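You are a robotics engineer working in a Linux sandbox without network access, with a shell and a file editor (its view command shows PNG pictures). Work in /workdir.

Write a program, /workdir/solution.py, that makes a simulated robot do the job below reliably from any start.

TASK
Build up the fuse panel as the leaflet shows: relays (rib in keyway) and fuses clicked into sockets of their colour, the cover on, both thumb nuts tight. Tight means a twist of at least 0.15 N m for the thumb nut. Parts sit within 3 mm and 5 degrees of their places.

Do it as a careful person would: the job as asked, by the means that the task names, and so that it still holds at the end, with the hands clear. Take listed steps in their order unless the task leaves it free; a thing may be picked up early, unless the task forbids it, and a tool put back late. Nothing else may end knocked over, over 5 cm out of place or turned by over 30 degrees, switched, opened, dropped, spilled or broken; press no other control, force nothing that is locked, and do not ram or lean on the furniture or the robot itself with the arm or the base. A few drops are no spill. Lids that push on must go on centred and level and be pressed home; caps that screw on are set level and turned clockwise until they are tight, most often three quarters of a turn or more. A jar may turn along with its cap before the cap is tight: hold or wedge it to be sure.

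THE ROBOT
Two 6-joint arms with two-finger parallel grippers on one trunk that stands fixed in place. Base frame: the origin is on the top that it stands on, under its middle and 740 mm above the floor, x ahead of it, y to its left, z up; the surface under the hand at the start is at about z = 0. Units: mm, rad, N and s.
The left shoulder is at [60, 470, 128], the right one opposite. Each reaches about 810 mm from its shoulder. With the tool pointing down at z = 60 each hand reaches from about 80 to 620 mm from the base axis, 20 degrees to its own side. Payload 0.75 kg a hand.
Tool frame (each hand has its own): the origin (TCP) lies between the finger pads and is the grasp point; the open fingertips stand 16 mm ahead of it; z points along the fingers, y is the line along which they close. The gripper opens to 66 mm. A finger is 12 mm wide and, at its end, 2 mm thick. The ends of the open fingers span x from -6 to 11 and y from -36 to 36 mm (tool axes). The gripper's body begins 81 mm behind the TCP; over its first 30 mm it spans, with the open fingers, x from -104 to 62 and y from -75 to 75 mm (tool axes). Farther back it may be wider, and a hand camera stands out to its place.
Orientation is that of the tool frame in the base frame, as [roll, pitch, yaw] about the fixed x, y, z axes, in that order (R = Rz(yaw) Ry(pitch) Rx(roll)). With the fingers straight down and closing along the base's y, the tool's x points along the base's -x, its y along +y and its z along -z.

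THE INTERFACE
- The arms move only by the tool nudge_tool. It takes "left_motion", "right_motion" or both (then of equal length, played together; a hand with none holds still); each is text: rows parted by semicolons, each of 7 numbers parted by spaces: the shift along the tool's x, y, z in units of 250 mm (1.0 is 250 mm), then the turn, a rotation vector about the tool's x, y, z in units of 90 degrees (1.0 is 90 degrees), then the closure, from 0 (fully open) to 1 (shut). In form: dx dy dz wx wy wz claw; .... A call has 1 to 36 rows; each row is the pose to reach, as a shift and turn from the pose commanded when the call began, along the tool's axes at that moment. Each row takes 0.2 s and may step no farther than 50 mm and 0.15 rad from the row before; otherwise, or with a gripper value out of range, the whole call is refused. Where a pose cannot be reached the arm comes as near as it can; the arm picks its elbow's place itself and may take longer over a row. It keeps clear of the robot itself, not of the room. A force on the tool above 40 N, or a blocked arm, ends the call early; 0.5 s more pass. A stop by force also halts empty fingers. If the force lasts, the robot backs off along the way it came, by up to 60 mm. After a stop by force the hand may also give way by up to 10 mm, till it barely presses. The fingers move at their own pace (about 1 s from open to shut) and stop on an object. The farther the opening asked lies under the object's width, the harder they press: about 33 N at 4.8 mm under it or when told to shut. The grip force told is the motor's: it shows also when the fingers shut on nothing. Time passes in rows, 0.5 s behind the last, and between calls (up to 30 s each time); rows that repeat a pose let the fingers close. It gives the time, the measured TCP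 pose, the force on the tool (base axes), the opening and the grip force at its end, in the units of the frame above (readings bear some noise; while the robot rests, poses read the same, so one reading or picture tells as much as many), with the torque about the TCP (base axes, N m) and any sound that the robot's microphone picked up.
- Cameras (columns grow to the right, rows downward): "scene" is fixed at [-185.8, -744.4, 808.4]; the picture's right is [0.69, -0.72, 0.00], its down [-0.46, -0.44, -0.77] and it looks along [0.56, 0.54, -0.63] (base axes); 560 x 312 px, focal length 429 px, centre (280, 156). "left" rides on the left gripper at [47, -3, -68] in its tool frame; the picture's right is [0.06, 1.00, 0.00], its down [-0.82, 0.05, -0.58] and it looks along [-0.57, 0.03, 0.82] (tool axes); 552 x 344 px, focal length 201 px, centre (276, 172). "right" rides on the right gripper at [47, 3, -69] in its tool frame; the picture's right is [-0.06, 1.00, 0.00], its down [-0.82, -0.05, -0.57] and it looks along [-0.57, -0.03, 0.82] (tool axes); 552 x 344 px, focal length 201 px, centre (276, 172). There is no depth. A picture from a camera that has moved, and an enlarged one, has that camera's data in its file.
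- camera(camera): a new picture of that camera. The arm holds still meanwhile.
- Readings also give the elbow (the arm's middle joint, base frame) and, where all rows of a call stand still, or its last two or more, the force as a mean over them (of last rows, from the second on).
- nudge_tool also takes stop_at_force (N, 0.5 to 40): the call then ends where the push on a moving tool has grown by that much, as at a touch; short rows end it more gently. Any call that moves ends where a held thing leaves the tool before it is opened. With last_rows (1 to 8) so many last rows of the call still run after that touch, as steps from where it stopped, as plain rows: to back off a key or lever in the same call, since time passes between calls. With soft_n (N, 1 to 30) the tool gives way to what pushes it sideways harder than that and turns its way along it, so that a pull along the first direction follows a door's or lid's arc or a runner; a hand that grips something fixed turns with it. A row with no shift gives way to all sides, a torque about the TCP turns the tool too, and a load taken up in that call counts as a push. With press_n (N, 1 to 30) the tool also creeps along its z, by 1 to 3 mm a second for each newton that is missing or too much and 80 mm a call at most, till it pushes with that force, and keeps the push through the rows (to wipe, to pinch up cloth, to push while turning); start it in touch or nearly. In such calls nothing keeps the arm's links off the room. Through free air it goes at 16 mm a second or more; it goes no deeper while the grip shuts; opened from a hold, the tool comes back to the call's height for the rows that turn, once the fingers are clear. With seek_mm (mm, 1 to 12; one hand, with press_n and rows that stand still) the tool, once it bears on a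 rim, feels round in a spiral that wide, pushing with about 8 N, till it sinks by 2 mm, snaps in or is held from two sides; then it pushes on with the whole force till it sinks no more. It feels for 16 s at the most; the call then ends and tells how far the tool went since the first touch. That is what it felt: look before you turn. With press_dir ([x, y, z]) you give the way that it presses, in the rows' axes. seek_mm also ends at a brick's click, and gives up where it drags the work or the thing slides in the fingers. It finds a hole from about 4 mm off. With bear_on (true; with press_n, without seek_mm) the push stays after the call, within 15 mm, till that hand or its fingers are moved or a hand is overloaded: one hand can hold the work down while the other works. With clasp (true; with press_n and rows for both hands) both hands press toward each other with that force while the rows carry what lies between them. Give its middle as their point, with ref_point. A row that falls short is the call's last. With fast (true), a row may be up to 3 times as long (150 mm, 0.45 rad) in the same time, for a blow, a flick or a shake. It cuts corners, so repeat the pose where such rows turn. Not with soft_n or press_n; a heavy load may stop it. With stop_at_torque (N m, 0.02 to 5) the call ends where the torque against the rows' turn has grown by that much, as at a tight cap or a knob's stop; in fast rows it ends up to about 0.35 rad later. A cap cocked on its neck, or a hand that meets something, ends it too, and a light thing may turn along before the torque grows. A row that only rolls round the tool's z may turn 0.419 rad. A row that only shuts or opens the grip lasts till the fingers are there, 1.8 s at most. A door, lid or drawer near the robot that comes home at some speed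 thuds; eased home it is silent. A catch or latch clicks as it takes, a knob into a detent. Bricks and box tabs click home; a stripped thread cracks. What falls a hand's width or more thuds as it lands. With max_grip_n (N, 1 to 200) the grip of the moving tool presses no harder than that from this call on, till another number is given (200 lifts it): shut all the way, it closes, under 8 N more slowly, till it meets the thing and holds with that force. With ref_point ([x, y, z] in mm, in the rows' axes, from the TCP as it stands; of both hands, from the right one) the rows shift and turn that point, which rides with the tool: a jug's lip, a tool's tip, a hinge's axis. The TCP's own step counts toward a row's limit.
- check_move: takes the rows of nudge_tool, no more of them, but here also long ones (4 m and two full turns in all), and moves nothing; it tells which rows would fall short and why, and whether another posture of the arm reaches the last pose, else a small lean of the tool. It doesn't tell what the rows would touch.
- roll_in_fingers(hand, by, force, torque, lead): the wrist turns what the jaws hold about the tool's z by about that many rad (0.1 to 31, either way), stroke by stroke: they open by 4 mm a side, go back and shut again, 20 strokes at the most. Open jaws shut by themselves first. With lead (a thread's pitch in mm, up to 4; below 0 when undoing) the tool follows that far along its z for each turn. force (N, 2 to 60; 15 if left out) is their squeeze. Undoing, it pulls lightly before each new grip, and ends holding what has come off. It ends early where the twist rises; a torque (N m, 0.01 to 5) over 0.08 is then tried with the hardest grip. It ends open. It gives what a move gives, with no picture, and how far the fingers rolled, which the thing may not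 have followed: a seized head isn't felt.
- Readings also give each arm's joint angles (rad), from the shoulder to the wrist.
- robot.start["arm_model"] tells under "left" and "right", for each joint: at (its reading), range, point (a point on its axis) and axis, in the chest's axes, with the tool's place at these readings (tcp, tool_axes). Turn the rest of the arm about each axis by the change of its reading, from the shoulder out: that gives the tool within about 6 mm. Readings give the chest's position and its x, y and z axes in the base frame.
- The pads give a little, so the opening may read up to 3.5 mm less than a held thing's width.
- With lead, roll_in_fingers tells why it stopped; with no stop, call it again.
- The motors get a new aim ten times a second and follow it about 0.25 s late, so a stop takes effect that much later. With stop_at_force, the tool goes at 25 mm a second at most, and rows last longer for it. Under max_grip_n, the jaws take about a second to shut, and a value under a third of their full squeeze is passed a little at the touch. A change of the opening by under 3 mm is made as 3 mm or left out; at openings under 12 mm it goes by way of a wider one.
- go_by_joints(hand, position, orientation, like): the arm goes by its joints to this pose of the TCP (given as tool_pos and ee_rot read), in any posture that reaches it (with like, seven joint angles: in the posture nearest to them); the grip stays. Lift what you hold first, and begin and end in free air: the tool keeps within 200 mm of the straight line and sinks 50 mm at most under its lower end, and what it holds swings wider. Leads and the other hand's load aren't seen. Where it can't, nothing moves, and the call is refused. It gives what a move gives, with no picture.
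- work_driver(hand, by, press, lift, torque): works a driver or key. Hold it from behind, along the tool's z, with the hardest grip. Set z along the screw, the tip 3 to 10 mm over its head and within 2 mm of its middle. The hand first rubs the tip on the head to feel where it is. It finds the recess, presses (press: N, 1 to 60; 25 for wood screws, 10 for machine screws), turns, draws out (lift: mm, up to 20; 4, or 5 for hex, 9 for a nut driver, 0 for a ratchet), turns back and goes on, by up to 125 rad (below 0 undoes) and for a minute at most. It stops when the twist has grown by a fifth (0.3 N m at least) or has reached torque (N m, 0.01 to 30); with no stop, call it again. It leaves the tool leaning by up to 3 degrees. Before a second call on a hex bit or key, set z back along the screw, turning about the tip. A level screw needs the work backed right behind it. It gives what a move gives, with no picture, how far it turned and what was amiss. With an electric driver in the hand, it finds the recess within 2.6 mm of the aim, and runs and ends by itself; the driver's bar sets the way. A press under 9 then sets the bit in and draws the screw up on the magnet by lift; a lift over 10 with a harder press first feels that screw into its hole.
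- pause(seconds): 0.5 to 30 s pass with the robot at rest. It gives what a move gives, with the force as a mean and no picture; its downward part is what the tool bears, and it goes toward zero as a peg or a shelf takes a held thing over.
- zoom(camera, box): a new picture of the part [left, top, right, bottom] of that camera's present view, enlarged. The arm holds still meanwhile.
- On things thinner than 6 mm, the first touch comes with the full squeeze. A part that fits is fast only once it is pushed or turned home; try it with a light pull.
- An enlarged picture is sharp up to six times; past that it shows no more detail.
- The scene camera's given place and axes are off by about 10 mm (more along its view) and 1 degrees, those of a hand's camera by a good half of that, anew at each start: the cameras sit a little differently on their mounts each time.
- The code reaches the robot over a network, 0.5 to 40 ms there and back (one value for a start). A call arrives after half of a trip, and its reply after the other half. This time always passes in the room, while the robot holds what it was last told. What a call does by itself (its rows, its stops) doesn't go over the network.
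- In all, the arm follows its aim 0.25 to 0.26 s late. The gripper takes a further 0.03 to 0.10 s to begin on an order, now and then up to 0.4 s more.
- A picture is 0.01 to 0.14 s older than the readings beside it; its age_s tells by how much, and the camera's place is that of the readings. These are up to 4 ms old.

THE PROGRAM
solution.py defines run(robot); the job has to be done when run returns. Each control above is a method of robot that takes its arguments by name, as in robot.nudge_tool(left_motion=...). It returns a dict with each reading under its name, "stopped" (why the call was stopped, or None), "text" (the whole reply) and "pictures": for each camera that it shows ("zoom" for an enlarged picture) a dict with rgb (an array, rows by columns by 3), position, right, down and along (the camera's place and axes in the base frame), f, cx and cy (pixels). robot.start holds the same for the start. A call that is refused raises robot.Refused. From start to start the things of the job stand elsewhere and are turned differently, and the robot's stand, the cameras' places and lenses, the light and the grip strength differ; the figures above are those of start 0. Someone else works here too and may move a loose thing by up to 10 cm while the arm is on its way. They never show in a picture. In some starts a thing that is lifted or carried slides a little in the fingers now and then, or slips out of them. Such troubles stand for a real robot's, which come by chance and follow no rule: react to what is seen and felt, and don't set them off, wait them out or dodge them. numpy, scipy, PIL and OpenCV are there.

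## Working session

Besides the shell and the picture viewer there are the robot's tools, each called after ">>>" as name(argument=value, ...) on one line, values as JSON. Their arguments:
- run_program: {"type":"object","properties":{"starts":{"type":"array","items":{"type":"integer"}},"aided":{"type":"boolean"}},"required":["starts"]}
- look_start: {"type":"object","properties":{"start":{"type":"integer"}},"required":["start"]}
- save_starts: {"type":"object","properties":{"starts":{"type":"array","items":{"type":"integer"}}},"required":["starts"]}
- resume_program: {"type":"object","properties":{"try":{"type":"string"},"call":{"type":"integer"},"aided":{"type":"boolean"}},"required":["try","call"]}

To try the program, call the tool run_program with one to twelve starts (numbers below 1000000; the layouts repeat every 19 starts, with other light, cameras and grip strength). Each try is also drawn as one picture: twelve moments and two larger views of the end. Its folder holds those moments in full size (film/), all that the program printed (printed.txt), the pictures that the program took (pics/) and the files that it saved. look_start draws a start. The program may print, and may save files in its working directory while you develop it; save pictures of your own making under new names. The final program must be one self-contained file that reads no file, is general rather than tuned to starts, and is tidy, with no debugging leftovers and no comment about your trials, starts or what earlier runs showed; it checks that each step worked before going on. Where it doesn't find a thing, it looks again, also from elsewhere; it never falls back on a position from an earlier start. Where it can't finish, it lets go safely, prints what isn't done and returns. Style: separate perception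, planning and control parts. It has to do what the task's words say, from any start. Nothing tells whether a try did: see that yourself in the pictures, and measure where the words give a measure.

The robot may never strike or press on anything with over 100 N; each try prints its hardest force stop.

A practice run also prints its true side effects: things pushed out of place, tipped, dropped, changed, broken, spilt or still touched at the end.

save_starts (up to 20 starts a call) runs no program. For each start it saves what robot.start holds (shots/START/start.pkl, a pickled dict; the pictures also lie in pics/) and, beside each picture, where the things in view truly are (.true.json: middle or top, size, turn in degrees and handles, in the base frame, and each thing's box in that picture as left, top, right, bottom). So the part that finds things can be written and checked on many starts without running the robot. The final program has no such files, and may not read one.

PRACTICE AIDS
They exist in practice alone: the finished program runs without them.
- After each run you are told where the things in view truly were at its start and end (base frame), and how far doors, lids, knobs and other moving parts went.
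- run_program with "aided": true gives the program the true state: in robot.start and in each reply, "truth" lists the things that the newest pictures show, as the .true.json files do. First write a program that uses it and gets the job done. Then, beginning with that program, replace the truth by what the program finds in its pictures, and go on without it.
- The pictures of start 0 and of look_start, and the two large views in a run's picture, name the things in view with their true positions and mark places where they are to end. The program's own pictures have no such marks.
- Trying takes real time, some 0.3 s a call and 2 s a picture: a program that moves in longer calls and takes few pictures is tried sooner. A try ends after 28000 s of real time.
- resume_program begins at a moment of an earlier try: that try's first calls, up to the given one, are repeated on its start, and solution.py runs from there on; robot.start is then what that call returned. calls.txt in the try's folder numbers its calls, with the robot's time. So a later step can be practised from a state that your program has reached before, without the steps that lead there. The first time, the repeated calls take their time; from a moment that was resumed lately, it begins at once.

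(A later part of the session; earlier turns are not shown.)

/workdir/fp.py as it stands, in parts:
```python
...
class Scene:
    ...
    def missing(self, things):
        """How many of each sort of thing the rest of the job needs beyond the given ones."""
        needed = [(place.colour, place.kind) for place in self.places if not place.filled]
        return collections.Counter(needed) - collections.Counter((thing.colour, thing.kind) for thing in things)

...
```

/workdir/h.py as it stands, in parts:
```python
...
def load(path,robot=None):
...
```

```bash
cd /workdir && cat src/3_control.py
```

```text
# ======================================================================================
# Control
# ======================================================================================

class Trouble(Exception):
    """A step did not work out. place is where things may have changed, if anywhere."""

    def __init__(self, what, place=None):
        super().__init__(what)
        self.place = place


class Blocked(Trouble):
    """The arm could not get to where it was sent."""


class Arm:
    """One arm with its gripper and camera.

    Poses and joint angles are true ones: readings plus the calibrated offsets. The motors
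    are aimed beyond the wanted angles to make up for sag and friction. load is the thing
    in the fingers, with its pose in the tool's frame.
    """

    STIFFNESS = np.array([43.0, 265.0, 227.0, 78.0, 37.0, 10.4])
    CLOSE_ENOUGH = np.array([0.7, 0.8, 1.0, 2.0, 2.0, 4.0]) / 1000
    FULL_WIDTH = 66.0
    NOTHING_THERE = 9.5
    STROKE = 5.1

    def __init__(self, robot, side):
        self.robot, self.side = robot, side
        self.sign = 1 if side == "left" else -1
        self.reading = robot.start
        self.chain = Chain(np.array(self.reading["chest position"]) + [60, self.sign * 470, 0])
        self.home = np.array([self.sign * 0.25, -0.55, 1.75, 0.0, 1.7, 0.0])
        self.offsets = np.zeros(6)
        self.mount_error = np.zeros(6)
        self.mount = inv(self.read_pose()) @ camera_frame(robot.start["pictures"][side])
        self.gains = table_gains(robot.start["pictures"][side]["rgb"])
        self.lens = View(robot.start["pictures"][side], np.eye(4), self.gains)
        self.aim = self.read_joints()
        self.closure = 0.0
        self.heard = []
        self.load = None

    # ---- readings

    def read_pose(self):
        R = Rotation.from_euler("xyz", self.reading[self.side + "_ee_rot"]).as_matrix()
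        return frame(R, self.reading[self.side + "_tool_pos"])

    def read_joints(self):
        signs = [-self.sign, 1, 1, -self.sign, 1, -self.sign]
        told = np.delete(self.reading[self.side + "_joint angles"], 2) * signs
        return (told + self.chain.joints(self.read_pose())) / 2

    @property
    def q(self):
        return self.read_joints() + self.offsets

    @property
    def pose(self):
        return self.chain.tool(self.q)

    @property
    def width(self):
        return self.reading[self.side + "_width"]

    @property
    def force(self):
        return np.array(self.reading[self.side + "_wrist_force"])

    @property
    def touching(self):
        return self.force[2] > 9 or norm(self.force) > 16

    @property
    def clicked(self):
        return any("snap" in sound for sound in self.heard)

    @property
    def hand(self):
        return hand_points(self.width, tuple(self.load.boxes()) if self.load else ())

    def camera_pose(self, q):
        return self.chain.tool(q) @ self.mount @ twist(self.mount_error)

    def ask(self, control, **arguments):
        try:
            return control(**arguments)
        except self.robot.Refused as refusal:
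            raise Trouble(f"the robot refused a call ({refusal})") from None

    def call(self, control, **arguments):
        """Use one of the robot's controls, and take note of its readings."""
        self.reading = self.ask(control, **arguments)
        if self.reading.get("heard"):
            self.heard.append(str(self.reading["heard"]))

    def wait(self):
        self.call(self.robot.pause, seconds=0.5)

    # ---- rows

    def play(self, q):
        """Per joint: the aim's lead that balances the arm's weight, and the friction's dead band."""
        lever = abs(np.sin(q[1] + self.chain.BEND)) * 5.2 + 3.4
        tilt = np.sin(q[3]) * np.sin(q[4]) * np.sin(q[1] + q[2])
        centre = np.array([0, -2.3 * lever, -9, 4 * tilt, 0, 0])
        band = np.array([2.5, 3.5 + lever, 7, 3, 3, 2])
        return centre / 1000, band / 1000

    def guess_aim(self):
        """Assume that the motors aim where the arm stands, as they do after the robot has ended a move by itself."""
        q = self.read_joints()
        self.aim = q + self.play(q)[0]

    def resync(self):
        """Give the motors an absolute aim where the arm stands, so that rows start from a known pose."""
        self.guess_aim()
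        T = self.chain.tool(self.aim)
        with contextlib.suppress(Trouble):
            self.call(self.robot.go_by_joints, hand=self.side, like=self.reading[self.side + "_joint angles"],
                      position=T[:3, 3].tolist(), orientation=Rotation.from_matrix(T[:3, :3]).as_euler("xyz").tolist())

    def send(self, aims, **options):
        """Play one row for each aim (joint angles as read). False if the robot ended the move early."""
        for first in range(0, len(aims), 36):
            batch = aims[first:first + 36]
            back = inv(self.chain.tool(self.aim))
            rows = [untwist(back @ self.chain.tool(q)) / ([250] * 3 + [np.pi / 2] * 3) for q in batch]
            text = ";".join(" ".join(f"{v:.6f}" for v in (*row, self.closure)) for row in rows)
            self.call(self.robot.nudge_tool, **{self.side + "_motion": text}, **options)
            self.aim = batch[-1]
            short = self.reading["stopped"] or "as far as" in self.reading["text"]
            if short:
                self.guess_aim()
            if self.load and self.width < 4:
                lost, self.load = self.load, None
                raise Trouble(f"the {lost} slipped from the fingers", self.pose[:3, 3])
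            if short:
                return False
        return True

    def spread(self, aims, pace):
        """Fill in aims so that no row is longer than pace (mm) or turns too far."""
        rows, last = [], self.aim
        for q in aims:
            count = 1
            while True:
                steps = [last + (q - last) * k / count for k in range(count + 1)]
                poses = [self.chain.tool(s) for s in steps]
                worst = max(max(d / pace, a / min(0.14, pace / 100)) for d, a in map(gap, poses, poses[1:]))
                if worst <= 1:
                    break
                count = max(count + 1, int(count * worst))
            rows += steps[1:]
            last = q
        return rows

    # ---- moves

    def follow(self, path, pace=45.0):
        """Go through true joint angles, leading each joint by its play."""
        aims, last = [], self.q
        for q in path:
            centre, band = self.play(q)
            aims.append(q - self.offsets + centre + band * np.clip((q - last) / 0.002, -1, 1))
            last = q
        return self.send(self.spread(aims, pace))

    def line(self, goal, pace=20.0):
        """Go straight to a pose."""
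        start = self.pose
        length, angle = gap(start, goal)
        count = int(max(length / min(pace, 12), angle / 0.06)) + 1
        return self.follow([self.chain.joints(between(start, goal, (k + 1) / count)) for k in range(count)], pace)

    def correct(self, goal, gain=0.7):
        """One step of closed-loop control toward a nearby pose."""
        now = self.read_joints()
        error = self.chain.joints(goal) - self.q
        centre, band = self.play(now)
        way, lead = np.sign(error), self.aim - now
        edge = centre + way * band * 0.8
        lead = np.where(way * (lead - edge) > 0, lead, edge)
        aim = np.where(abs(error) > self.CLOSE_ENOUGH, now + lead + gain * error, self.aim)
        return self.send(self.spread([aim], 8.0))

    def settle(self, goal, within=0.8, tries=8):
        """Come to rest at a nearby pose in free air, giving up at a touch; returns the distance left."""
        for done in range(tries):
            distance, angle = gap(self.pose, goal)
            if max(distance, np.degrees(angle)) < within * (1 + done / 8) or self.touching or not self.correct(goal):
                break
        return gap(self.pose, goal)[0]

    def pushing(self, q, force):
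        """The aim with which the tool, held up at the joint angles q, pushes with a force vector."""
        torque = self.chain.jacobian(q)[:3].T @ np.asarray(force, float) / 1000
        return q - self.offsets + self.play(q)[0] + torque / self.STIFFNESS

    def press(self, at, force, pace=4.0):
        return self.send(self.spread([self.pushing(self.chain.joints(at), force)], pace))

    def drag(self, shift, force):
        """Go straight along a shift while pushing with a force vector."""
        start, last, aims = self.pose, self.q, []
        for share in np.linspace(0, 1, int(norm(shift) / 4) + 2)[1:]:
            q = self.chain.joints(shifted(start, share * shift))
            aims.append(self.pushing(q, force) + self.play(q)[1] * np.clip((q - last) / 0.002, -1, 1))
            last = q
        return self.send(self.spread(aims, 8.0))

    def click(self, top):
        """From above, press harder and harder on a part whose top is near a pose, until it clicks.

        Returns how far below that pose the fingertips got.
        """
        depth = lambda: top[2, 3] - self.pose[2, 3]
        self.line(shifted(top, 8 * Z))
        self.settle(shifted(top, 7 * Z), 1.0, 3)
        self.heard.clear()
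        self.line(shifted(top, -3 * Z), 8)
        for force in (12, 21, 28, 33, 37, 41):
            if not self.clicked and depth() < self.NOTHING_THERE:
                self.press(shifted(top, -depth() * Z), -force * Z)
        self.relax()
        return depth()

    def seek(self, force):
        """Feel round for a hole under the load, and push it in."""
        still = ";".join([f"0 0 0 0 0 0 {self.closure}"] * 3)
        self.call(self.robot.nudge_tool, press_n=force, seek_mm=3, **{self.side + "_motion": still})
        self.resync()

    def roll(self, angle, force, **options):
        """Turn the wrist while pushing with a force vector; False if that ended early."""
        aim, count = self.pushing(self.q, force), int(abs(angle) / 0.3) + 1
        aim[5] = self.aim[5]
        self.send(self.spread([aim], 4.0))
        return self.send([aim + np.eye(6)[5] * angle * (k + 1) / count for k in range(count)], **options)

    def withstands(self, torque):
        """Whether a nut between the fingers bears that much clockwise twist, once it has been turned on with it."""
        self.resync()
        self.grip(0)
        for _ in range(22):
            self.send([self.aim + np.eye(6)[5] * 0.015])
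            if self.width > 4 and abs(self.reading[self.side + "_ft_torque"][2]) > torque:
                return True
        return False

    def work_loose(self):
        """Draw the load up with a light pull, rocking it if it sits tight; False if it does not come out."""
        start, tight = self.pose, False
        for stroke in range(30):
            risen = (apply(self.pose, TIP) - apply(start, TIP))[2]
            if risen > 28:
                return True
            self.press(rocked(shifted(start, risen * Z), tight * (-1) ** stroke), 11 * Z, 8.0)
            tight |= self.force[2] < -6
        return False

    def relax(self):
        self.press(self.pose, np.zeros(3))

    def grip(self, width, force=200):
        """Open or shut the fingers to a width; zero squeezes, at most with the force."""
        self.closure, self.load = float(np.clip(1 - width / self.FULL_WIDTH, 0, 1)), None
        self.send([self.aim] * 2, max_grip_n=force)

    def rise(self, height, pace=20.0):
        """Go straight up, as far as the joints allow; False if the hand was held back."""
        steps = [self.chain.joints(shifted(self.pose, h * Z)) for h in np.linspace(0, height, int(height / 12) + 2)]
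        return self.follow([np.clip(q, self.chain.LOW - 0.1, self.chain.HIGH + 0.1) for q in steps[1:]], pace)

    # ---- camera

    def picture(self, box):
        picture = self.ask(self.robot.zoom, camera=self.side, box=[float(v) for v in box])["pictures"]["zoom"]
        read = self.chain.joints(camera_frame(picture) @ inv(self.mount))
        view = View(picture, self.camera_pose(read + self.offsets), self.gains)
        view.arm, view.read, view.tool, view.width = self, read, self.chain.tool(read + self.offsets), self.width
        return view

    def view(self, points=None, margin=0.0, hide_fingers=True):
        """A picture of the hand camera, enlarged to the given points plus a margin (mm) if there are any."""
        if points is None:
            view = self.picture([0, 0, *self.lens.size])
        else:
            view = self.picture(self.lens.box_around(apply(inv(self.camera_pose(self.q)), points), margin))
        if hide_fingers:
            view.hide_fingers()
        return view

    def panorama(self):
        """Two enlarged pictures that cover the clear upper half of the camera's view."""
        width, height = self.lens.size / 2
        views = [self.picture([left, 0, left + width, height]) for left in (0.1 * width, 0.9 * width)]
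        for view in views:
            view.hide_fingers()
        return views


class Fitting:
    """Moves that join the load of an arm to a seat. Heights are those of the load over the seat."""

    def __init__(self, arm, seat):
        self.arm, self.seat, self.grip = arm, seat, arm.load.pose

    def at(self, height):
        return shifted(self.seat, height * Z) @ inv(self.grip)

    @property
    def height(self):
        return (inv(self.seat) @ self.arm.pose @ self.grip)[2, 3]

    def come_down(self, clear, to):
        """Come to rest at a height that is clear, then go straight down."""
        self.arm.line(self.at(clear + 1))
        self.arm.settle(self.at(clear), 0.5)
        self.arm.line(self.at(to), 5)

    def find_way_in(self, clear, depth, force, strays):
        """Come down over the seat, or beside it by one of the strays, till a light push sinks the load below a depth."""
        aimed = self.seat
        for stray in [np.zeros(6)] + [side * np.array(stray) for stray in strays for side in (1, -1)]:
            self.seat = aimed @ twist(stray)
            self.come_down(clear, depth - 1.5)
            self.arm.press(self.at(self.height), -force * Z)
            if self.height < depth:
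                return True
        return False

    def push_in(self):
        """Push a part into its socket till it is well started; False if it does not go in."""
        if self.find_way_in(18, 10.3, 9, [(0, 1.6, 0, 0, 0, 0)]):
            for force in (16, 22, 26):
                if self.height > 6:
                    self.arm.press(self.at(self.height), -force * Z)
        self.arm.relax()
        return -3 < self.height < 7

    def lower_onto_studs(self):
        """Lower the cover over the studs; False if it does not come down."""
        if self.find_way_in(16, 9.5, 4, [(2, 0, 0, 0, 0, 0), (0, 2, 0, 0, 0, 0), (0, 0, 0, 0, 0, deg(1))]):
            self.arm.line(self.at(0), 5)
            self.arm.press(self.at(self.height), -8 * Z)
        self.arm.relax()
        return self.height < 2.5

    def start_thread(self):
        """Set a nut on its stud and turn it; True if it then stands a pull."""
        self.come_down(5, -0.5)
        self.arm.seek(9)
        for angle in (1.0, self.arm.STROKE - 1.0):
            self.arm.roll(angle, -9 * Z)
        before = self.height
        self.arm.press(self.arm.pose, 14 * Z)
        holds = self.height < before + 1.0
        self.arm.relax()
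        if not holds:
            self.arm.roll(-self.arm.STROKE, 0 * Z)
        return holds
```

```bash
cd /workdir && cat t44.py; echo ------; cat t43.py; echo ------; cat stress.py; echo ------; cat odd.py; echo -----; cat h.py; echo ----; cat hooks.py; cat cfg.py; cat old/dev_wrapper.py
```

```text
from srch import *
for f in sorted(glob.glob('runs/049_start*/odd*.pkl'))[int(sys.argv[1])::2]:
    views,sc,point,(c0,k0,p),truth=unkeep(f); out=[]
    for colour,kinds in COLOURS.items():
        for kind in kinds:
            if kind is NUT and not sc.places[17].filled: continue
            if (colour not in('white','blue','dark',c0)) and int(f[-5])%3: continue
            S,pose=look_for(sc,views,point,colour,kind)
            if pose is None: continue
            th=Thing(kind,colour,pose); d=np.ravel(S.rate(pose[None],1,True))
            e=min((norm(np.array(t['centre'])-centre(th)) for t in truth if colour in t['name'] and (kind is FUSE)==('fuse' in t['name'])),default=99)
            print('TRUE ' if e<11 else 'ghost',f[14:-4],colour,kind.name,*d.round(2),th.place.round(),'up',pose[2,:3],flush=True)
------
from srch import *
ims=[]
for f in sorted(glob.glob('runs/049_start*/odd*.pkl'))[int(sys.argv[1]):int(sys.argv[2])]:
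    views,sc,point,(colour,kind,p),truth=unkeep(f); t=time.time()
    S,pose=look_for(sc,views,point,colour,kind)
    if pose is None: print(f[14:],colour,kind.name,'none',S.n); continue
    th=Thing(kind,colour,pose); d=np.ravel(S.rate(pose[None],1,True))
    tc=min((np.array(t['centre']) for t in truth if colour in t['name']),key=lambda c:norm(c-centre(th)),default=p)
    print(f[14:],colour,kind.name,S.n,d,th.place.round(),'err',(centre(th)-tc).round(),f'{time.time()-t:.1f}s')
    for v in (views[0],views[2]): ims.append(show(v,th,40,.4,f'{f[14:17]} {f[-8:-4]} {d[0]:.2f} {d[1]:.2f}'))
sheet(ims,10,f'tmp/g{sys.argv[1]}.png')
------
"""Dev only: let go of carried things now and then, to practise the recovery."""
from h import *
def drops(p,seed,kinds=None):
    g=np.random.default_rng(seed); fp.MOST_TROUBLES,fp.MOST_ACTIONS=150,400; count=collections.Counter()
    @wrap(Job,'take')
    def _(f,job,m):
        f(job,m); k=m.thing.kind
        m.arm.dropping=g.random()<p[k.name] and count[k]<{'relay':5,'fuse':6,'thumb nut':2,'cover':1}[k.name]; count[k]+=m.arm.dropping
    @wrap(Arm,'send')
    def _(f,arm,aims,**kw):
        if not(getattr(arm,'dropping',False) and arm.load and len(aims)>=4): return f(arm,aims,**kw)
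        arm.dropping=False; k=g.integers(1,len(aims)-1); load,arm.load=arm.load,None
        f(arm,aims[:k]); arm.closure=max(0,1-(arm.width+9)/66); f(arm,aims[k:k+2]); arm.closure=1.
        f(arm,[arm.aim]*2); arm.load=load; log('  DROP',load,arm.pose[:3,3].round(),arm.width); print('DROP',load,arm.pose[:3,3].round())
        return f(arm,[arm.aim])
------
"""Dev only: drop parts on the panel, racks and cover, and keep views from all round."""
from h import *
import h
def capture(job,robot,point,tag,info):
    sc=job.scene
    for arm in sorted(job.arms,key=lambda arm: norm(arm.chain.shoulder-point)-120*(arm is job.busy)):
        qs=all_round(arm,point,job.obstacles(arm))
        if len(qs)>=3: break
    views=[]; truth=[]
    for q in qs:
        job.look_from(arm,[q]); views.append(arm.view(point,85)); truth+=robot.truth
    keep(f'odd{robot.n:04d}',([small(v) for v in views],sc,point,info,truth)); log('ODD',tag,point.round(),[(v.eye-point).round() for v in views])
def drop(job,robot,thing,target,g):
    sc=job.scene
    if not thing.checked:
        p=thing.place; job.inspect(p); thing=min((t for t in sc.things if t.kind is thing.kind and t.colour==thing.colour),key=lambda t:norm(t.place-p))
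    for move in job.planner(thing).takes(carrying_holds(thing) if thing.kind is not NUT else FITTING_HOLDS[NUT]):
        arm=move.arm; R0=(thing.pose@move.hold.tool)[:3,:3]
        for _ in range(40):
            T=frame(rot(Z,g.uniform(-3,3))@rot(X,g.uniform(-.4,.4))@rot(Y,g.uniform(-.5,.5))@R0,target); q=arm.chain.joints(T)
            if arm.chain.slack(q)>.1 and room(arm.chain,q,job.obstacles(arm),hand_points(50))>12: break
        else: continue
        break
    else: return
    job.take(move); job.travel(arm,q); arm.grip(50); arm.wait(); arm.rise(40)
    v=arm.view(); name=('blade fuse' if thing.kind is FUSE else thing.kind.name)
    near=[np.array(t['centre']) for t in robot.truth if name in t['name'] and (thing.kind is NUT or thing.colour in t['name']) and t['tilt']!=0 or thing.kind is NUT and 'nut' in t['name']]
    p=min(near,key=lambda c:norm((c-target)[:2]),default=target)
    if norm((p-target)[:2])>130: p=target
    capture(job,robot,np.r_[p[:2]+g.uniform(-25,25,2),35],str(thing),(thing.colour,thing.kind,p))
def go(job,robot,seed,fit,cover):
    g=np.random.default_rng(seed); sc=job.scene
    parts=[p for p in sc.places[:17] if p.colour!='white']; chosen=[parts[i] for i in g.permutation(len(parts))[:fit]]
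    def do(places):
        for _ in range(40):
            if all(p.fast for p in places): break
            job.attempt(job.advance,places)
    do(chosen)
    def pick(kind,colour=None):
        c=[t for t in sc.things if t.kind is kind and colour in(None,t.colour) and not sc.on_panel(t) and not sc.rack_around(t)]
        return c[g.integers(len(c))] if c else None
    def onto(box,t,spread=.8):
        if t is None: return
        target=apply(box.pose,box.half*[spread,spread,0]*g.uniform(-1,1,3)); target[2]=box.corners()[:,2].max()+g.uniform(55,85)
        sc.steps0=None; job.attempt(drop,job,robot,t,target,g); job.doubts.clear()
        if job.busy and job.busy.load: job.attempt(job.put_away,job.busy)
    sc.missing=None; del sc.missing
    job.look_around=lambda p:None; del job.look_around
    Job.look_around=lambda job,p:None
    for r in sc.racks(): onto(r.boxes()[0],pick(RELAY,'white'),.5)
    if cover:
        do([sc.places[17]]); top=sc.fitted()[-1].boxes()[1]
        for k in (NUT,NUT,FUSE,FUSE,RELAY): onto(top,pick(k),.6)
    else:
        for k in (FUSE,RELAY,FUSE,FUSE,NUT,RELAY,FUSE,FUSE,NUT): onto(sc.panel_boxes()[0],pick(k))
-----
"""Dev harness: logging, overlays, checkpoints."""
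import fp
from dev import *
ALL=[FUSE,RELAY,NUT,COVER,LEAFLET,*RACKS]
class P(pickle.Pickler):
    def persistent_id(s,o):
        if isinstance(o,Kind): return ALL.index(o)
        if isinstance(o,Spy): return 'robot'
def load(path,robot=None):
    class U(pickle.Unpickler):
        def persistent_load(s,i): return robot if i=='robot' else ALL[i]
    job,n=U(open(path,'rb')).load()
    fresh=Scene()
    for k,v in vars(fresh).items():
        if not hasattr(job.scene,k): setattr(job.scene,k,v)
    sc=job.scene
    if not hasattr(job,'doubts'): job.doubts=[]
    if not hasattr(job,'actions'): job.actions=0
    for p,q in zip(sc.places,fresh.places):
        for k,v in vars(q).items():
            if k not in('filled','fast','presses') or not hasattr(p,k): setattr(p,k,v)
    if hasattr(sc,'sockets'):
        for o,p in zip(sc.sockets,sc.places): p.filled=o.filled; p.fast=getattr(o,'clicked',False)
        sc.places[17].filled=getattr(sc,'covered',False); del sc.sockets
        for t in sc.of_kind(NUT): t.pose=frame(None,[*t.place[:2],10])
    return job,n
def save(job,path,n): P(open(path,'wb')).dump((job,n))
class Spy:
    def __init__(s,r): s.r=r; s.Refused=r.Refused; s.start=r.start; s.n=0; s.t=0; s.wall=0; s.truth=[]; s.pics=0; s.last={}
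    def __getattr__(s,n):
        f=getattr(s.r,n)
        def g(**k):
            if time.time()-T0>LIMIT[0]: raise SystemExit('WALL LIMIT')
            t=time.time(); o=f(**k); s.wall+=time.time()-t; s.n+=1; s.t=o.get('time_s',s.t); s.last=o
            if n in('zoom','camera'): s.truth=o.get('truth') or []; s.pics+=1
            if o.get('heard'): log('   heard',o['heard'],n)
            if o.get('stopped'): log('   STOP',n,str(o['stopped'])[:150])
            elif 'as far as' in o.get('text',''): log('   SHORT',n)
            return o
        return g
LIMIT=[4800]; SENDS=[]; R=[None]; T0=time.time(); N=[0]; LOG=[None]
def log(*a):
    if LOG[0] is None: LOG[0]=open('log.txt','w',buffering=1)
    print(f'{R[0].n if R[0] else 0}',*a,file=LOG[0])
def snap(view,things,tag,panel=None):
    im=bgr(view)
    for t in things:
        for b in t.boxes(): wire(im,view,b)
    if panel is not None: dots(im,view,apply(panel,LABEL_OUTLINE[0]),r=.7)
    n=R[0].n if R[0] else 0
    cv2.imwrite(f'd{n:04d}_{tag.split()[0]}.jpg',text(im,f'{n} {tag}'))
def rel(T): v=untwist(T); return f'{v[:3].round(1)} {np.degrees(v[3:]).round(1)}'
def wrap(owner,name):
    def deco(g):
        f=getattr(owner,name); setattr(owner,name,lambda *a,**k: g(f,*a,**k)); return g
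    return deco
def keep(name,obj):
    with open(name+'.pkl','wb') as f: P(f).dump(obj)
def small(v):
    v=copy.copy(v); v.rgb=v.rgb.astype(np.float16); v.clear=v.clear.astype(np.uint8); v.arm=None; return v
def unkeep(path):
    class U(pickle.Unpickler):
        def persistent_load(s,i): return None if i=='robot' else ALL[i]
    def fix(o):
        if isinstance(o,View): o.rgb=o.rgb.astype(np.float32); o.clear=o.clear.astype(np.float32)
        elif isinstance(o,(list,tuple)): [fix(x) for x in o]
        return o
    return fix(U(open(path,'rb')).load())
def install():
    import hooks; hooks.install()
def run(robot):
    robot=R[0]=Spy(robot); cfg=json.load(open('/workdir/tmp/cfg.json')); install()
    s=int(os.getcwd().split('start')[-1]); state=cfg.get('state','').replace('%',str(s))
    try:
        if robot.start.get('time_s',0)>1 and state:
            job,robot.n=load('/workdir/'+state,robot)
            t=max(a.reading['time_s'] for a in job.arms)
            if abs(t-robot.start['time_s'])>8: print('STATE MISMATCH',t,robot.start['time_s'])
        else:
            if robot.start.get('time_s',0)>1:
                robot.start=dict(robot.pause(seconds=.5),pictures={k:robot.camera(camera=k)['pictures'][k] for k in('left','right')})
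            job=Job(robot); job.attempt(job.get_bearings)
        exec(cfg['do'],dict(globals(),job=job,robot=robot))
    except SystemExit as e: print('EXIT',e)
    finally:
        try: save(job,f'state{robot.n:04d}.pkl',robot.n); keep('sends',SENDS)
        except Exception as e: print(e)
        print(f'calls {robot.n} sim {robot.t:.0f} wall {time.time()-T0:.0f} in calls {robot.wall:.0f} pics {robot.pics}')
----
from h import *
def install():
    @wrap(Job,'attempt')
    def _(f,job,step,*a):
        save(job,f'state{R[0].n:04d}.pkl',R[0].n); log(f'== {step.__name__} sim {R[0].t:.0f} wall {time.time()-T0:.0f}')
        return f(job,step,*a)
    @wrap(Trouble,'__init__')
    def _(f,s,*a): log('  TROUBLE',*a); return f(s,*a)
    @wrap(Scene,'update')
    def _(f,sc,views,close=False):
        t=time.time(); keep(f'upd{R[0].n:04d}',([small(v) for v in views],sc,close)) if len(views)<3 else 0
        f(sc,views,close)
        if len(views)<3:
            for v in views: snap(v,sc.things+sc.fixtures,'update')
        seen=[t for t in sc.things if max(v.shows(t.place) for v in views)>.5]
        log(f'  update {time.time()-t:.1f}s',[f'{t.colour[:2]}{t.kind.name[0]} {t.score:.2f} {t.place.round().astype(int)}' for t in seen],'missing',[f'{c} {k.name}' for c,k in sc.missing(sc.things)])
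    @wrap(fp,'find_again')
    def _(f,view,thing,*a):
        r=f(view,thing,*a); snap(view,[r or thing],f'hover {r.score:.2f}' if r else 'hover NONE'); log(f'  hover {r.score:.2f} dz {r.place[2]-thing.place[2]:.1f} '+rel(inv(thing.pose)@r.pose) if r else '  hover NONE'); keep(f'hov{R[0].n:04d}',(small(view),thing)); return r
    @wrap(HandFit,'__init__')
    def _(f,fit,views,thing):
        f(fit,views,thing); g,s,grip=fit.pose,fit.share,thing.pose; snap(views[-1],[Thing(thing.kind,'',views[-1].tool@g)],f'hand {s:.2f}'); log(f'  hand {s:.2f}',rel(inv(grip)@g))
        keep(f'hand{R[0].n:04d}',([small(v) for v in views],thing,grip))
    @wrap(fp,'fit_labels')
    def _(f,views,guess,reaches,*a):
        r=f(views,guess,reaches,*a)
        if len(reaches)==4: snap(views[0],[],f'sight {r.matched}',r.pose); log(f'  labels {r.matched} {r.share:.2f}',rel(inv(guess)@r.pose))
        return r
    @wrap(Job,'take')
    def _(f,job,m):
        T=m.thing.pose@m.hold.tool
        log(f' take {m.thing} {m.thing.place.round()} {m.arm.side} cost {m.cost:.1f} open {m.opening:.0f} tilt {np.degrees(np.arccos(-T[2,2])):.0f} ->',m.place or (m.goal[:3,3].round() if m.goal is not None else None))
        if m.support is not None: log('  support',m.support[:3,3].round(),m.support[:3,2].round(2))
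        f(job,m); log('  width',m.arm.width)
    @wrap(Arm,'grip')
    def _(f,arm,w,*a):
        f(arm,w,*a)
        if w==0: log('   shut',arm.width)
    @wrap(Arm,'settle')
    def _(f,arm,goal,*a):
        n=R[0].n; r=f(arm,goal,*a); log(f'   settle x{R[0].n-n} {(arm.pose[:3,3]-goal[:3,3]).round(1)} F {arm.force}'); return r
    @wrap(Arm,'press')
    def _(f,arm,at,force,*a):
        r=f(arm,at,force,*a); log(f'   press {norm(force):.0f} z {at[2,3]:.1f} moved {(arm.pose[:3,3]-at[:3,3]).round(1)} F {arm.force} w {arm.width}'); return r
    for name in('push_in','lower_onto_studs','start_thread'):
        @wrap(Fitting,name)
        def _(f,s,name=name):
            r=f(s); log(' ',name,r,rel(inv(s.seat)@s.arm.pose@s.grip),'z0',s.at(0)[2,3].round(1)); return r
    for name in('insert','put_cover_on','screw_on'):
        @wrap(Job,name)
        def _(f,job,m):
            f(job,m); log('  FITTED',m.place,m.place.fast)
    @wrap(Arm,'click')
    def _(f,arm,top):
        r=f(arm,top); log('  click',arm.clicked,arm.side,'lean',np.degrees(np.arccos(-arm.pose[2,2])).round(),'off',(arm.pose-top)[:3,3].round(1)); return r
    @wrap(Arm,'rise')
    def _(f,arm,h,*a):
        p=arm.pose; r=f(arm,h,*a)
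        if a: log('   rise',arm.side,h,r,(arm.pose-p)[:3,3].round(1),'F',arm.force,arm.width)
        return r
    @wrap(Arm,'work_loose')
    def _(f,arm):
        r=f(arm); log('  work_loose',r); return r
    @wrap(Arm,'roll')
    def _(f,arm,*a,**k):
        r=f(arm,*a,**k); log('   roll',round(a[0],1),arm.pose[:3,3].round(1),'q5',arm.q[5].round(3),'lag',(arm.aim-arm.read_joints())[5].round(3),arm.reading[arm.side+'_ft_torque'],'F',arm.force,arm.width); return r
    @wrap(Arm,'withstands')
    def _(f,arm,t):
        n=R[0].n; q=arm.q[5]; r=f(arm,t); log('  withstands',r,R[0].n-n,'turned',(arm.q[5]-q).round(3),'lag',(arm.aim-arm.read_joints())[5].round(3),arm.reading[arm.side+'_ft_torque'],arm.width); return r
    @wrap(Job,'slide')
    def _(f,job,t,arm,tool,shift):
        log(' slide',t,t.place.round(),arm.side,shift.round(),'tilt',np.degrees(np.arccos(-tool[2,2])).round()); f(job,t,arm,tool,shift)
    @wrap(Job,'put_away')
    def _(f,job,arm): log(' put away',arm.load); f(job,arm)
    @wrap(Arm,'send')
    def _(f,arm,aims,**k):
        r=f(arm,aims,**k); SENDS.append((R[0].n,arm.side,arm.aim.copy(),arm.read_joints(),arm.force,np.array(arm.reading[arm.side+'_ft_torque']),arm.offsets.copy())); return r
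    @wrap(Arm,'seek')
    def _(f,arm,*a):
        p=arm.pose; f(arm,*a); log('   seek moved',(arm.pose-p)[:3,3].round(1))
import json,sys
json.dump({'state':sys.argv[1],'do':sys.argv[2]},open('/workdir/tmp/cfg.json','w'))
import sys; sys.path.insert(0,'/workdir')
from h import run
```

```bash
cd /workdir && cat ed.py build.py && python3 - <<'E'
import json,glob,collections
for f in sorted(glob.glob('shots/*/pics/*scene*.true.json')+glob.glob('shots/*/*scene*.true.json'))[:19]:
    d=json.load(open(f)); d=d if isinstance(d,list) else d.get('things',d)
    c=collections.Counter('fuse' if 'blade fuse' in t['name'] else 'relay' if 'relay' in t['name'] and 'rack' not in t['name'] else 'nut' if 'nut' in t['name'] else 'other' for t in d)
    print(f,dict(c))
E
cat fz.sh; sed -n 1,80p fuzz.py
```

```text
import glob
def sub(n,a,b,cnt=1):
    path=glob.glob(f'/workdir/src/{n}_*.py')[0] if isinstance(n,int) else n
    s=open(path).read(); assert s.count(a)>=1,(path,a); open(path,'w').write(s.replace(a,b,cnt))
import glob
open('/workdir/fp.py','w').write(''.join(open(f).read() for f in sorted(glob.glob('/workdir/src/[0-9]*.py'))))
shots/0/pics/000_scene.true.json {'other': 1, 'relay': 5, 'fuse': 10}
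shots/1/pics/000_scene.true.json {'other': 1, 'relay': 5, 'fuse': 10}
shots/10/pics/000_scene.true.json {'other': 1, 'relay': 5, 'fuse': 10}
shots/11/pics/000_scene.true.json {'other': 1, 'relay': 5, 'fuse': 10}
shots/12/pics/000_scene.true.json {'other': 1, 'relay': 4, 'fuse': 11}
shots/13/pics/000_scene.true.json {'other': 1, 'relay': 5, 'fuse': 10}
shots/14/pics/000_scene.true.json {'other': 1, 'relay': 4, 'fuse': 11}
shots/15/pics/000_scene.true.json {'other': 1, 'relay': 5, 'fuse': 10}
shots/16/pics/000_scene.true.json {'other': 1, 'relay': 5, 'fuse': 10}
shots/17/pics/000_scene.true.json {'other': 1, 'relay': 5, 'fuse': 10}
shots/18/pics/000_scene.true.json {'other': 1, 'relay': 5, 'fuse': 10}
shots/2/pics/000_scene.true.json {'other': 1, 'relay': 5, 'fuse': 10}
shots/3/pics/000_scene.true.json {'other': 1, 'relay': 5, 'fuse': 10}
shots/4/pics/000_scene.true.json {'other': 1, 'relay': 3, 'fuse': 11, 'nut': 1}
shots/5/pics/000_scene.true.json {'other': 1, 'relay': 5, 'fuse': 10}
shots/6/pics/000_scene.true.json {'other': 1, 'relay': 5, 'fuse': 10}
shots/7/pics/000_scene.true.json {'other': 1, 'relay': 5, 'fuse': 10}
shots/8/pics/000_scene.true.json {'other': 1, 'relay': 5, 'fuse': 10}
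shots/9/pics/000_scene.true.json {'other': 1, 'relay': 5, 'fuse': 10}
export OMP_NUM_THREADS=1 OPENBLAS_NUM_THREADS=1
timeout $3 python3 fuzz.py "range($1,$2,2)" > tmp/f0.txt 2>&1 &
timeout $3 python3 fuzz.py "range($1+1,$2,2)" > tmp/f1.txt 2>&1; wait
cat tmp/f0.txt tmp/f1.txt | sed -E 's/^(ok |BAD) [0-9]+ [a-z]+ (fuse|relay|thumb nut) up=(\[[^]]*\]).*\] (\[.*\]) [0-9]+s/\2 \3 \1 \4/' | sort | uniq -c | sort -k2,6
grep -hv "^ok" tmp/f0.txt tmp/f1.txt | head -30
"""Offline planner fuzz: a needed part lies anywhere, any way up; is it got into its place?"""
from h import *
states=[sorted(glob.glob(d+'/state*.pkl'))[1] for d in sorted(glob.glob('runs/03[56]_start*'))]
def scenario(seed):
    g=np.random.default_rng(seed); job,_=load(states[seed%len(states)]); sc=job.scene
    for a in job.arms: a.load=None; a.read_joints=(lambda a=a: a.home-a.offsets)
    job.busy=None; sc.failed_tools=[]
    k=g.choice([0,0,0,1,1,2,2,4]); step=sc.steps[k]
    done=[p for s in sc.steps[:k] for p in s]+[p for p in step if g.random()<.6]
    left=[p for p in step if p not in done] or [done.pop()]
    for p in done:
        p.filled=p.fast=True
        m=[t for t in sc.things if p.suits(t)]
        if m: sc.things.remove(m[0])
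    place=left[0]; cands=[t for t in sc.things if place.suits(t)]
    if not cands: return None
    th=cands[0]
    for _ in range(2000):
        R,h,_o=th.kind.rests[g.integers(len(th.kind.rests))]
        if th.kind is FUSE and R is UP: continue
        xy=sc.panel[:2,3]+g.uniform(-1,1,2)*([170,230] if g.random()<.7 else [260,450])
        b=sc.panel_boxes()[0].beside(np.r_[xy,0]); base=PANEL_HEIGHT+4.5 if b<-5 else 0
        if base and (k==4 or g.random()<.6): continue
        th.pose=frame(rot(Z,g.uniform(0,7))@R,[*xy,h+base])
        if xy[0]<40 or min(norm(xy-a.chain.shoulder[:2]) for a in job.arms)>690: continue
        if Obstacles(sc.boxes((th,))).clearance(np.vstack([x.skin(6) for x in th.boxes()])+[0,0,.3])>0.1: break
    for t in sc.things: t.checked=True
    return job,th,[p for p in left if p.suits(th)]
def play(job,th,places):
    sc=job.scene; hist=[]; state={}
    def take(m): sc.things.remove(m.thing); state['t']=m.thing
    def lay(arm,pose): t=state['t']; t.pose=pose; sc.things.append(t); hist.append('lay' if t is th else 'nb')
    def fit(m): hist.append('IN'); state['done']=1
    def slide(t,arm,tool,shift): t.pose=shifted(t.pose,shift); hist.append('slide')
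    job.take,job.lay,job.insert,job.screw_on,job.slide=take,lay,fit,fit,slide
    job.effort=lambda t,p: t is not th
    for _ in range(7):
        try: job.fetch(places)
        except Trouble as e: hist.append('TROUBLE '+str(e)); break
        if 'done' in state: break
    return hist
if __name__=='__main__':
    for seed in eval(sys.argv[1]):
        s=scenario(seed)
        if s is None: continue
        job,th,places=s; d=f'{seed} {th} up={th.pose[2,:3].round().astype(int)} at {th.place.round().astype(int)} rel {(th.place-job.scene.panel[:3,3]).round().astype(int)}'
        t=time.time(); h=play(job,th,places); print('ok ' if h[-1:]==['IN'] else 'BAD',d,h,f'{time.time()-t:.0f}s',flush=True)
```

```bash
cd /workdir && python3 - <<'E'
from h import *
for d in sorted(glob.glob('runs/03[56]_start*')):
    fs=sorted(glob.glob(d+'/state*.pkl'))
    job,_=load(fs[1]); sc=job.scene
    print(d,len(sc.things),collections.Counter(t.kind.name for t in sc.things),dict(sc.missing(sc.things)))
E
cp -r src old/src_ctx12_start; cp fp.py old/fp_ctx12_start.py; cat dev.py | head -60
```

```text
runs/035_start47 20 Counter({'fuse': 12, 'relay': 5, 'thumb nut': 2, 'cover': 1}) {}
runs/035_start53 20 Counter({'fuse': 12, 'relay': 5, 'thumb nut': 2, 'cover': 1}) {}
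runs/035_start57 20 Counter({'fuse': 12, 'relay': 5, 'thumb nut': 2, 'cover': 1}) {}
runs/035_start59 18 Counter({'fuse': 10, 'relay': 5, 'thumb nut': 2, 'cover': 1}) {('orange', <fp.Kind object at 0x7f87393ec2f0>): 1, ('red', <fp.Kind object at 0x7f87393ec2f0>): 1}
runs/035_start62 20 Counter({'fuse': 12, 'relay': 5, 'thumb nut': 2, 'cover': 1}) {}
runs/035_start64 20 Counter({'fuse': 12, 'relay': 5, 'thumb nut': 2, 'cover': 1}) {}
runs/035_start67 20 Counter({'fuse': 12, 'relay': 5, 'thumb nut': 2, 'cover': 1}) {}
runs/035_start68 20 Counter({'fuse': 12, 'relay': 5, 'thumb nut': 2, 'cover': 1}) {}
runs/036_start70 20 Counter({'fuse': 12, 'relay': 5, 'thumb nut': 2, 'cover': 1}) {}
runs/036_start71 20 Counter({'fuse': 12, 'relay': 5, 'thumb nut': 2, 'cover': 1}) {}
runs/036_start73 20 Counter({'fuse': 12, 'relay': 5, 'thumb nut': 2, 'cover': 1}) {}
runs/036_start74 20 Counter({'fuse': 12, 'relay': 5, 'thumb nut': 2, 'cover': 1}) {}
runs/036_start75 20 Counter({'fuse': 12, 'relay': 5, 'thumb nut': 2, 'cover': 1}) {}
runs/036_start79 20 Counter({'fuse': 12, 'relay': 5, 'thumb nut': 2, 'cover': 1}) {}
runs/036_start82 20 Counter({'fuse': 12, 'relay': 5, 'thumb nut': 2, 'cover': 1}) {}
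runs/036_start88 20 Counter({'fuse': 12, 'relay': 5, 'thumb nut': 2, 'cover': 1}) {}
from fp import *
import json,glob,pickle,sys,os,time
np.set_printoptions(suppress=True,linewidth=200,precision=2,legacy='1.25')
def pic(path):
    d=json.load(open(path[:-4]+'.json')); d['rgb']=cv2.imread(path)[:,:,::-1]; return d
def bgr(view,scale=1,gamma=1):
    im=(255*np.clip(view.rgb[:,:,::-1].astype(np.float32)/255,0,1)**gamma).astype(np.uint8)
    return cv2.resize(im,None,fx=scale,fy=scale,interpolation=cv2.INTER_CUBIC if scale>1 else cv2.INTER_AREA)
def dots(im,view,P,col=(0,255,255),r=1):
    s=im.shape[1]/view.size[0]
    for u in (view.pixels(np.atleast_2d(P))+.5)*s-.5:
        if abs(u).max()<5000: cv2.circle(im,tuple(int(v*16) for v in u),int(16*r),col,-1,cv2.LINE_AA,4)
    return im
def wire(im,view,box,col=(0,255,255)):
    s=im.shape[1]/view.size[0]; C=box.corners()
    if view.depth(C).min()<5: return im
    u=(((view.pixels(C)+.5)*s-.5)*16).astype(int)
    for i in range(8):
        for b in (1,2,4):
            if not i&b: cv2.line(im,tuple(map(int,u[i])),tuple(map(int,u[i|b])),col,1,cv2.LINE_AA,4)
    return im
def text(im,s,y=14): cv2.putText(im,s,(3,y),0,.45,(0,0,0),3); cv2.putText(im,s,(3,y),0,.45,(0,255,255),1); return im
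def sheet(ims,cols,out='/workdir/tmp/g.png'):
    H=max(i.shape[0] for i in ims);W=max(i.shape[1] for i in ims)
    ims=[cv2.copyMakeBorder(i,0,H-i.shape[0],0,W-i.shape[1],cv2.BORDER_CONSTANT) for i in ims]
    while len(ims)%cols: ims.append(np.zeros_like(ims[0]))
    cv2.imwrite(out,np.vstack([np.hstack(ims[i:i+cols]) for i in range(0,len(ims),cols)]))
def data(run,s):
    d=pickle.load(open(f'/workdir/runs/{run:03d}_start{s}/data.pkl','rb'))
    for v in [v for vs in d['survey'] for v in vs]+[v for t,vs in d['close'] for v in vs]: v.rgb=v.rgb.astype(np.float32); v.clear=getattr(v,'clear',np.ones(v.rgb.shape[:2],np.float32))
    return d
def loadlog(d):
    out=[]
    with open(d+'/log.pkl','rb') as f:
        while True:
            try: out.append(pickle.load(f))
            except EOFError: return out
def mosaic(views,xr,yr,z=0,s=1,grid=50,T=np.eye(4),gamma=1):
    x=np.arange(xr[1],xr[0],-1/s); y=np.arange(yr[1],yr[0],-1/s)
    P=apply(T,np.stack(np.broadcast_arrays(x[:,None],y[None,:],z),-1)); out=np.zeros(P.shape,np.float32); best=np.full(P.shape[:2],1e9)
    for v in views:
        uv=v.pixels(P); d=norm(P[...,:2]-v.eye[:2])/v.eye[2]
        ok=v.holds(uv)&(v.depth(P)>10)&(d<best)
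        if hasattr(v,'tool'):
            m=np.zeros(v.rgb.shape[:2],np.uint8); F=finger_sections(v.width)
            for sg in (1,-1): cv2.fillConvexPoly(m,cv2.convexHull(v.pixels(apply(v.tool,F[:11].reshape(-1,3)*[1,sg,1])).astype(np.int32)),1)
            ok&=sample(cv2.dilate(m,np.ones((9,9))),uv)==0
        out[ok]=sample(v.rgb,uv)[ok]; best[ok]=d[ok]
    im=(255*np.clip(out/255,0,1)**gamma).astype(np.uint8)[:,:,::-1].copy()
    for t in range(int(np.ceil(xr[0]/grid))*grid,int(xr[1]),grid):
        u=min(int(round((xr[1]-t)*s)),len(x)-1); im[u,::5]=(0,255,255); cv2.putText(im,str(t),(2,u+4),0,.35,(0,255,255))
    for t in range(int(np.ceil(yr[0]/grid))*grid,int(yr[1]),grid):
        u=min(int(round((yr[1]-t)*s)),len(y)-1); im[::5,u]=(0,255,255); cv2.putText(im,str(t),(u-10,10),0,.35,(0,255,255))
    return im

def show(view,thing,size=40,cell=.35,label=''):
    sp=view.spotlight(thing.place,size,cell); im=bgr(sp)
    for b in thing.boxes(): wire(im,sp,b)
    return text(im,label)
def centre(th):
```

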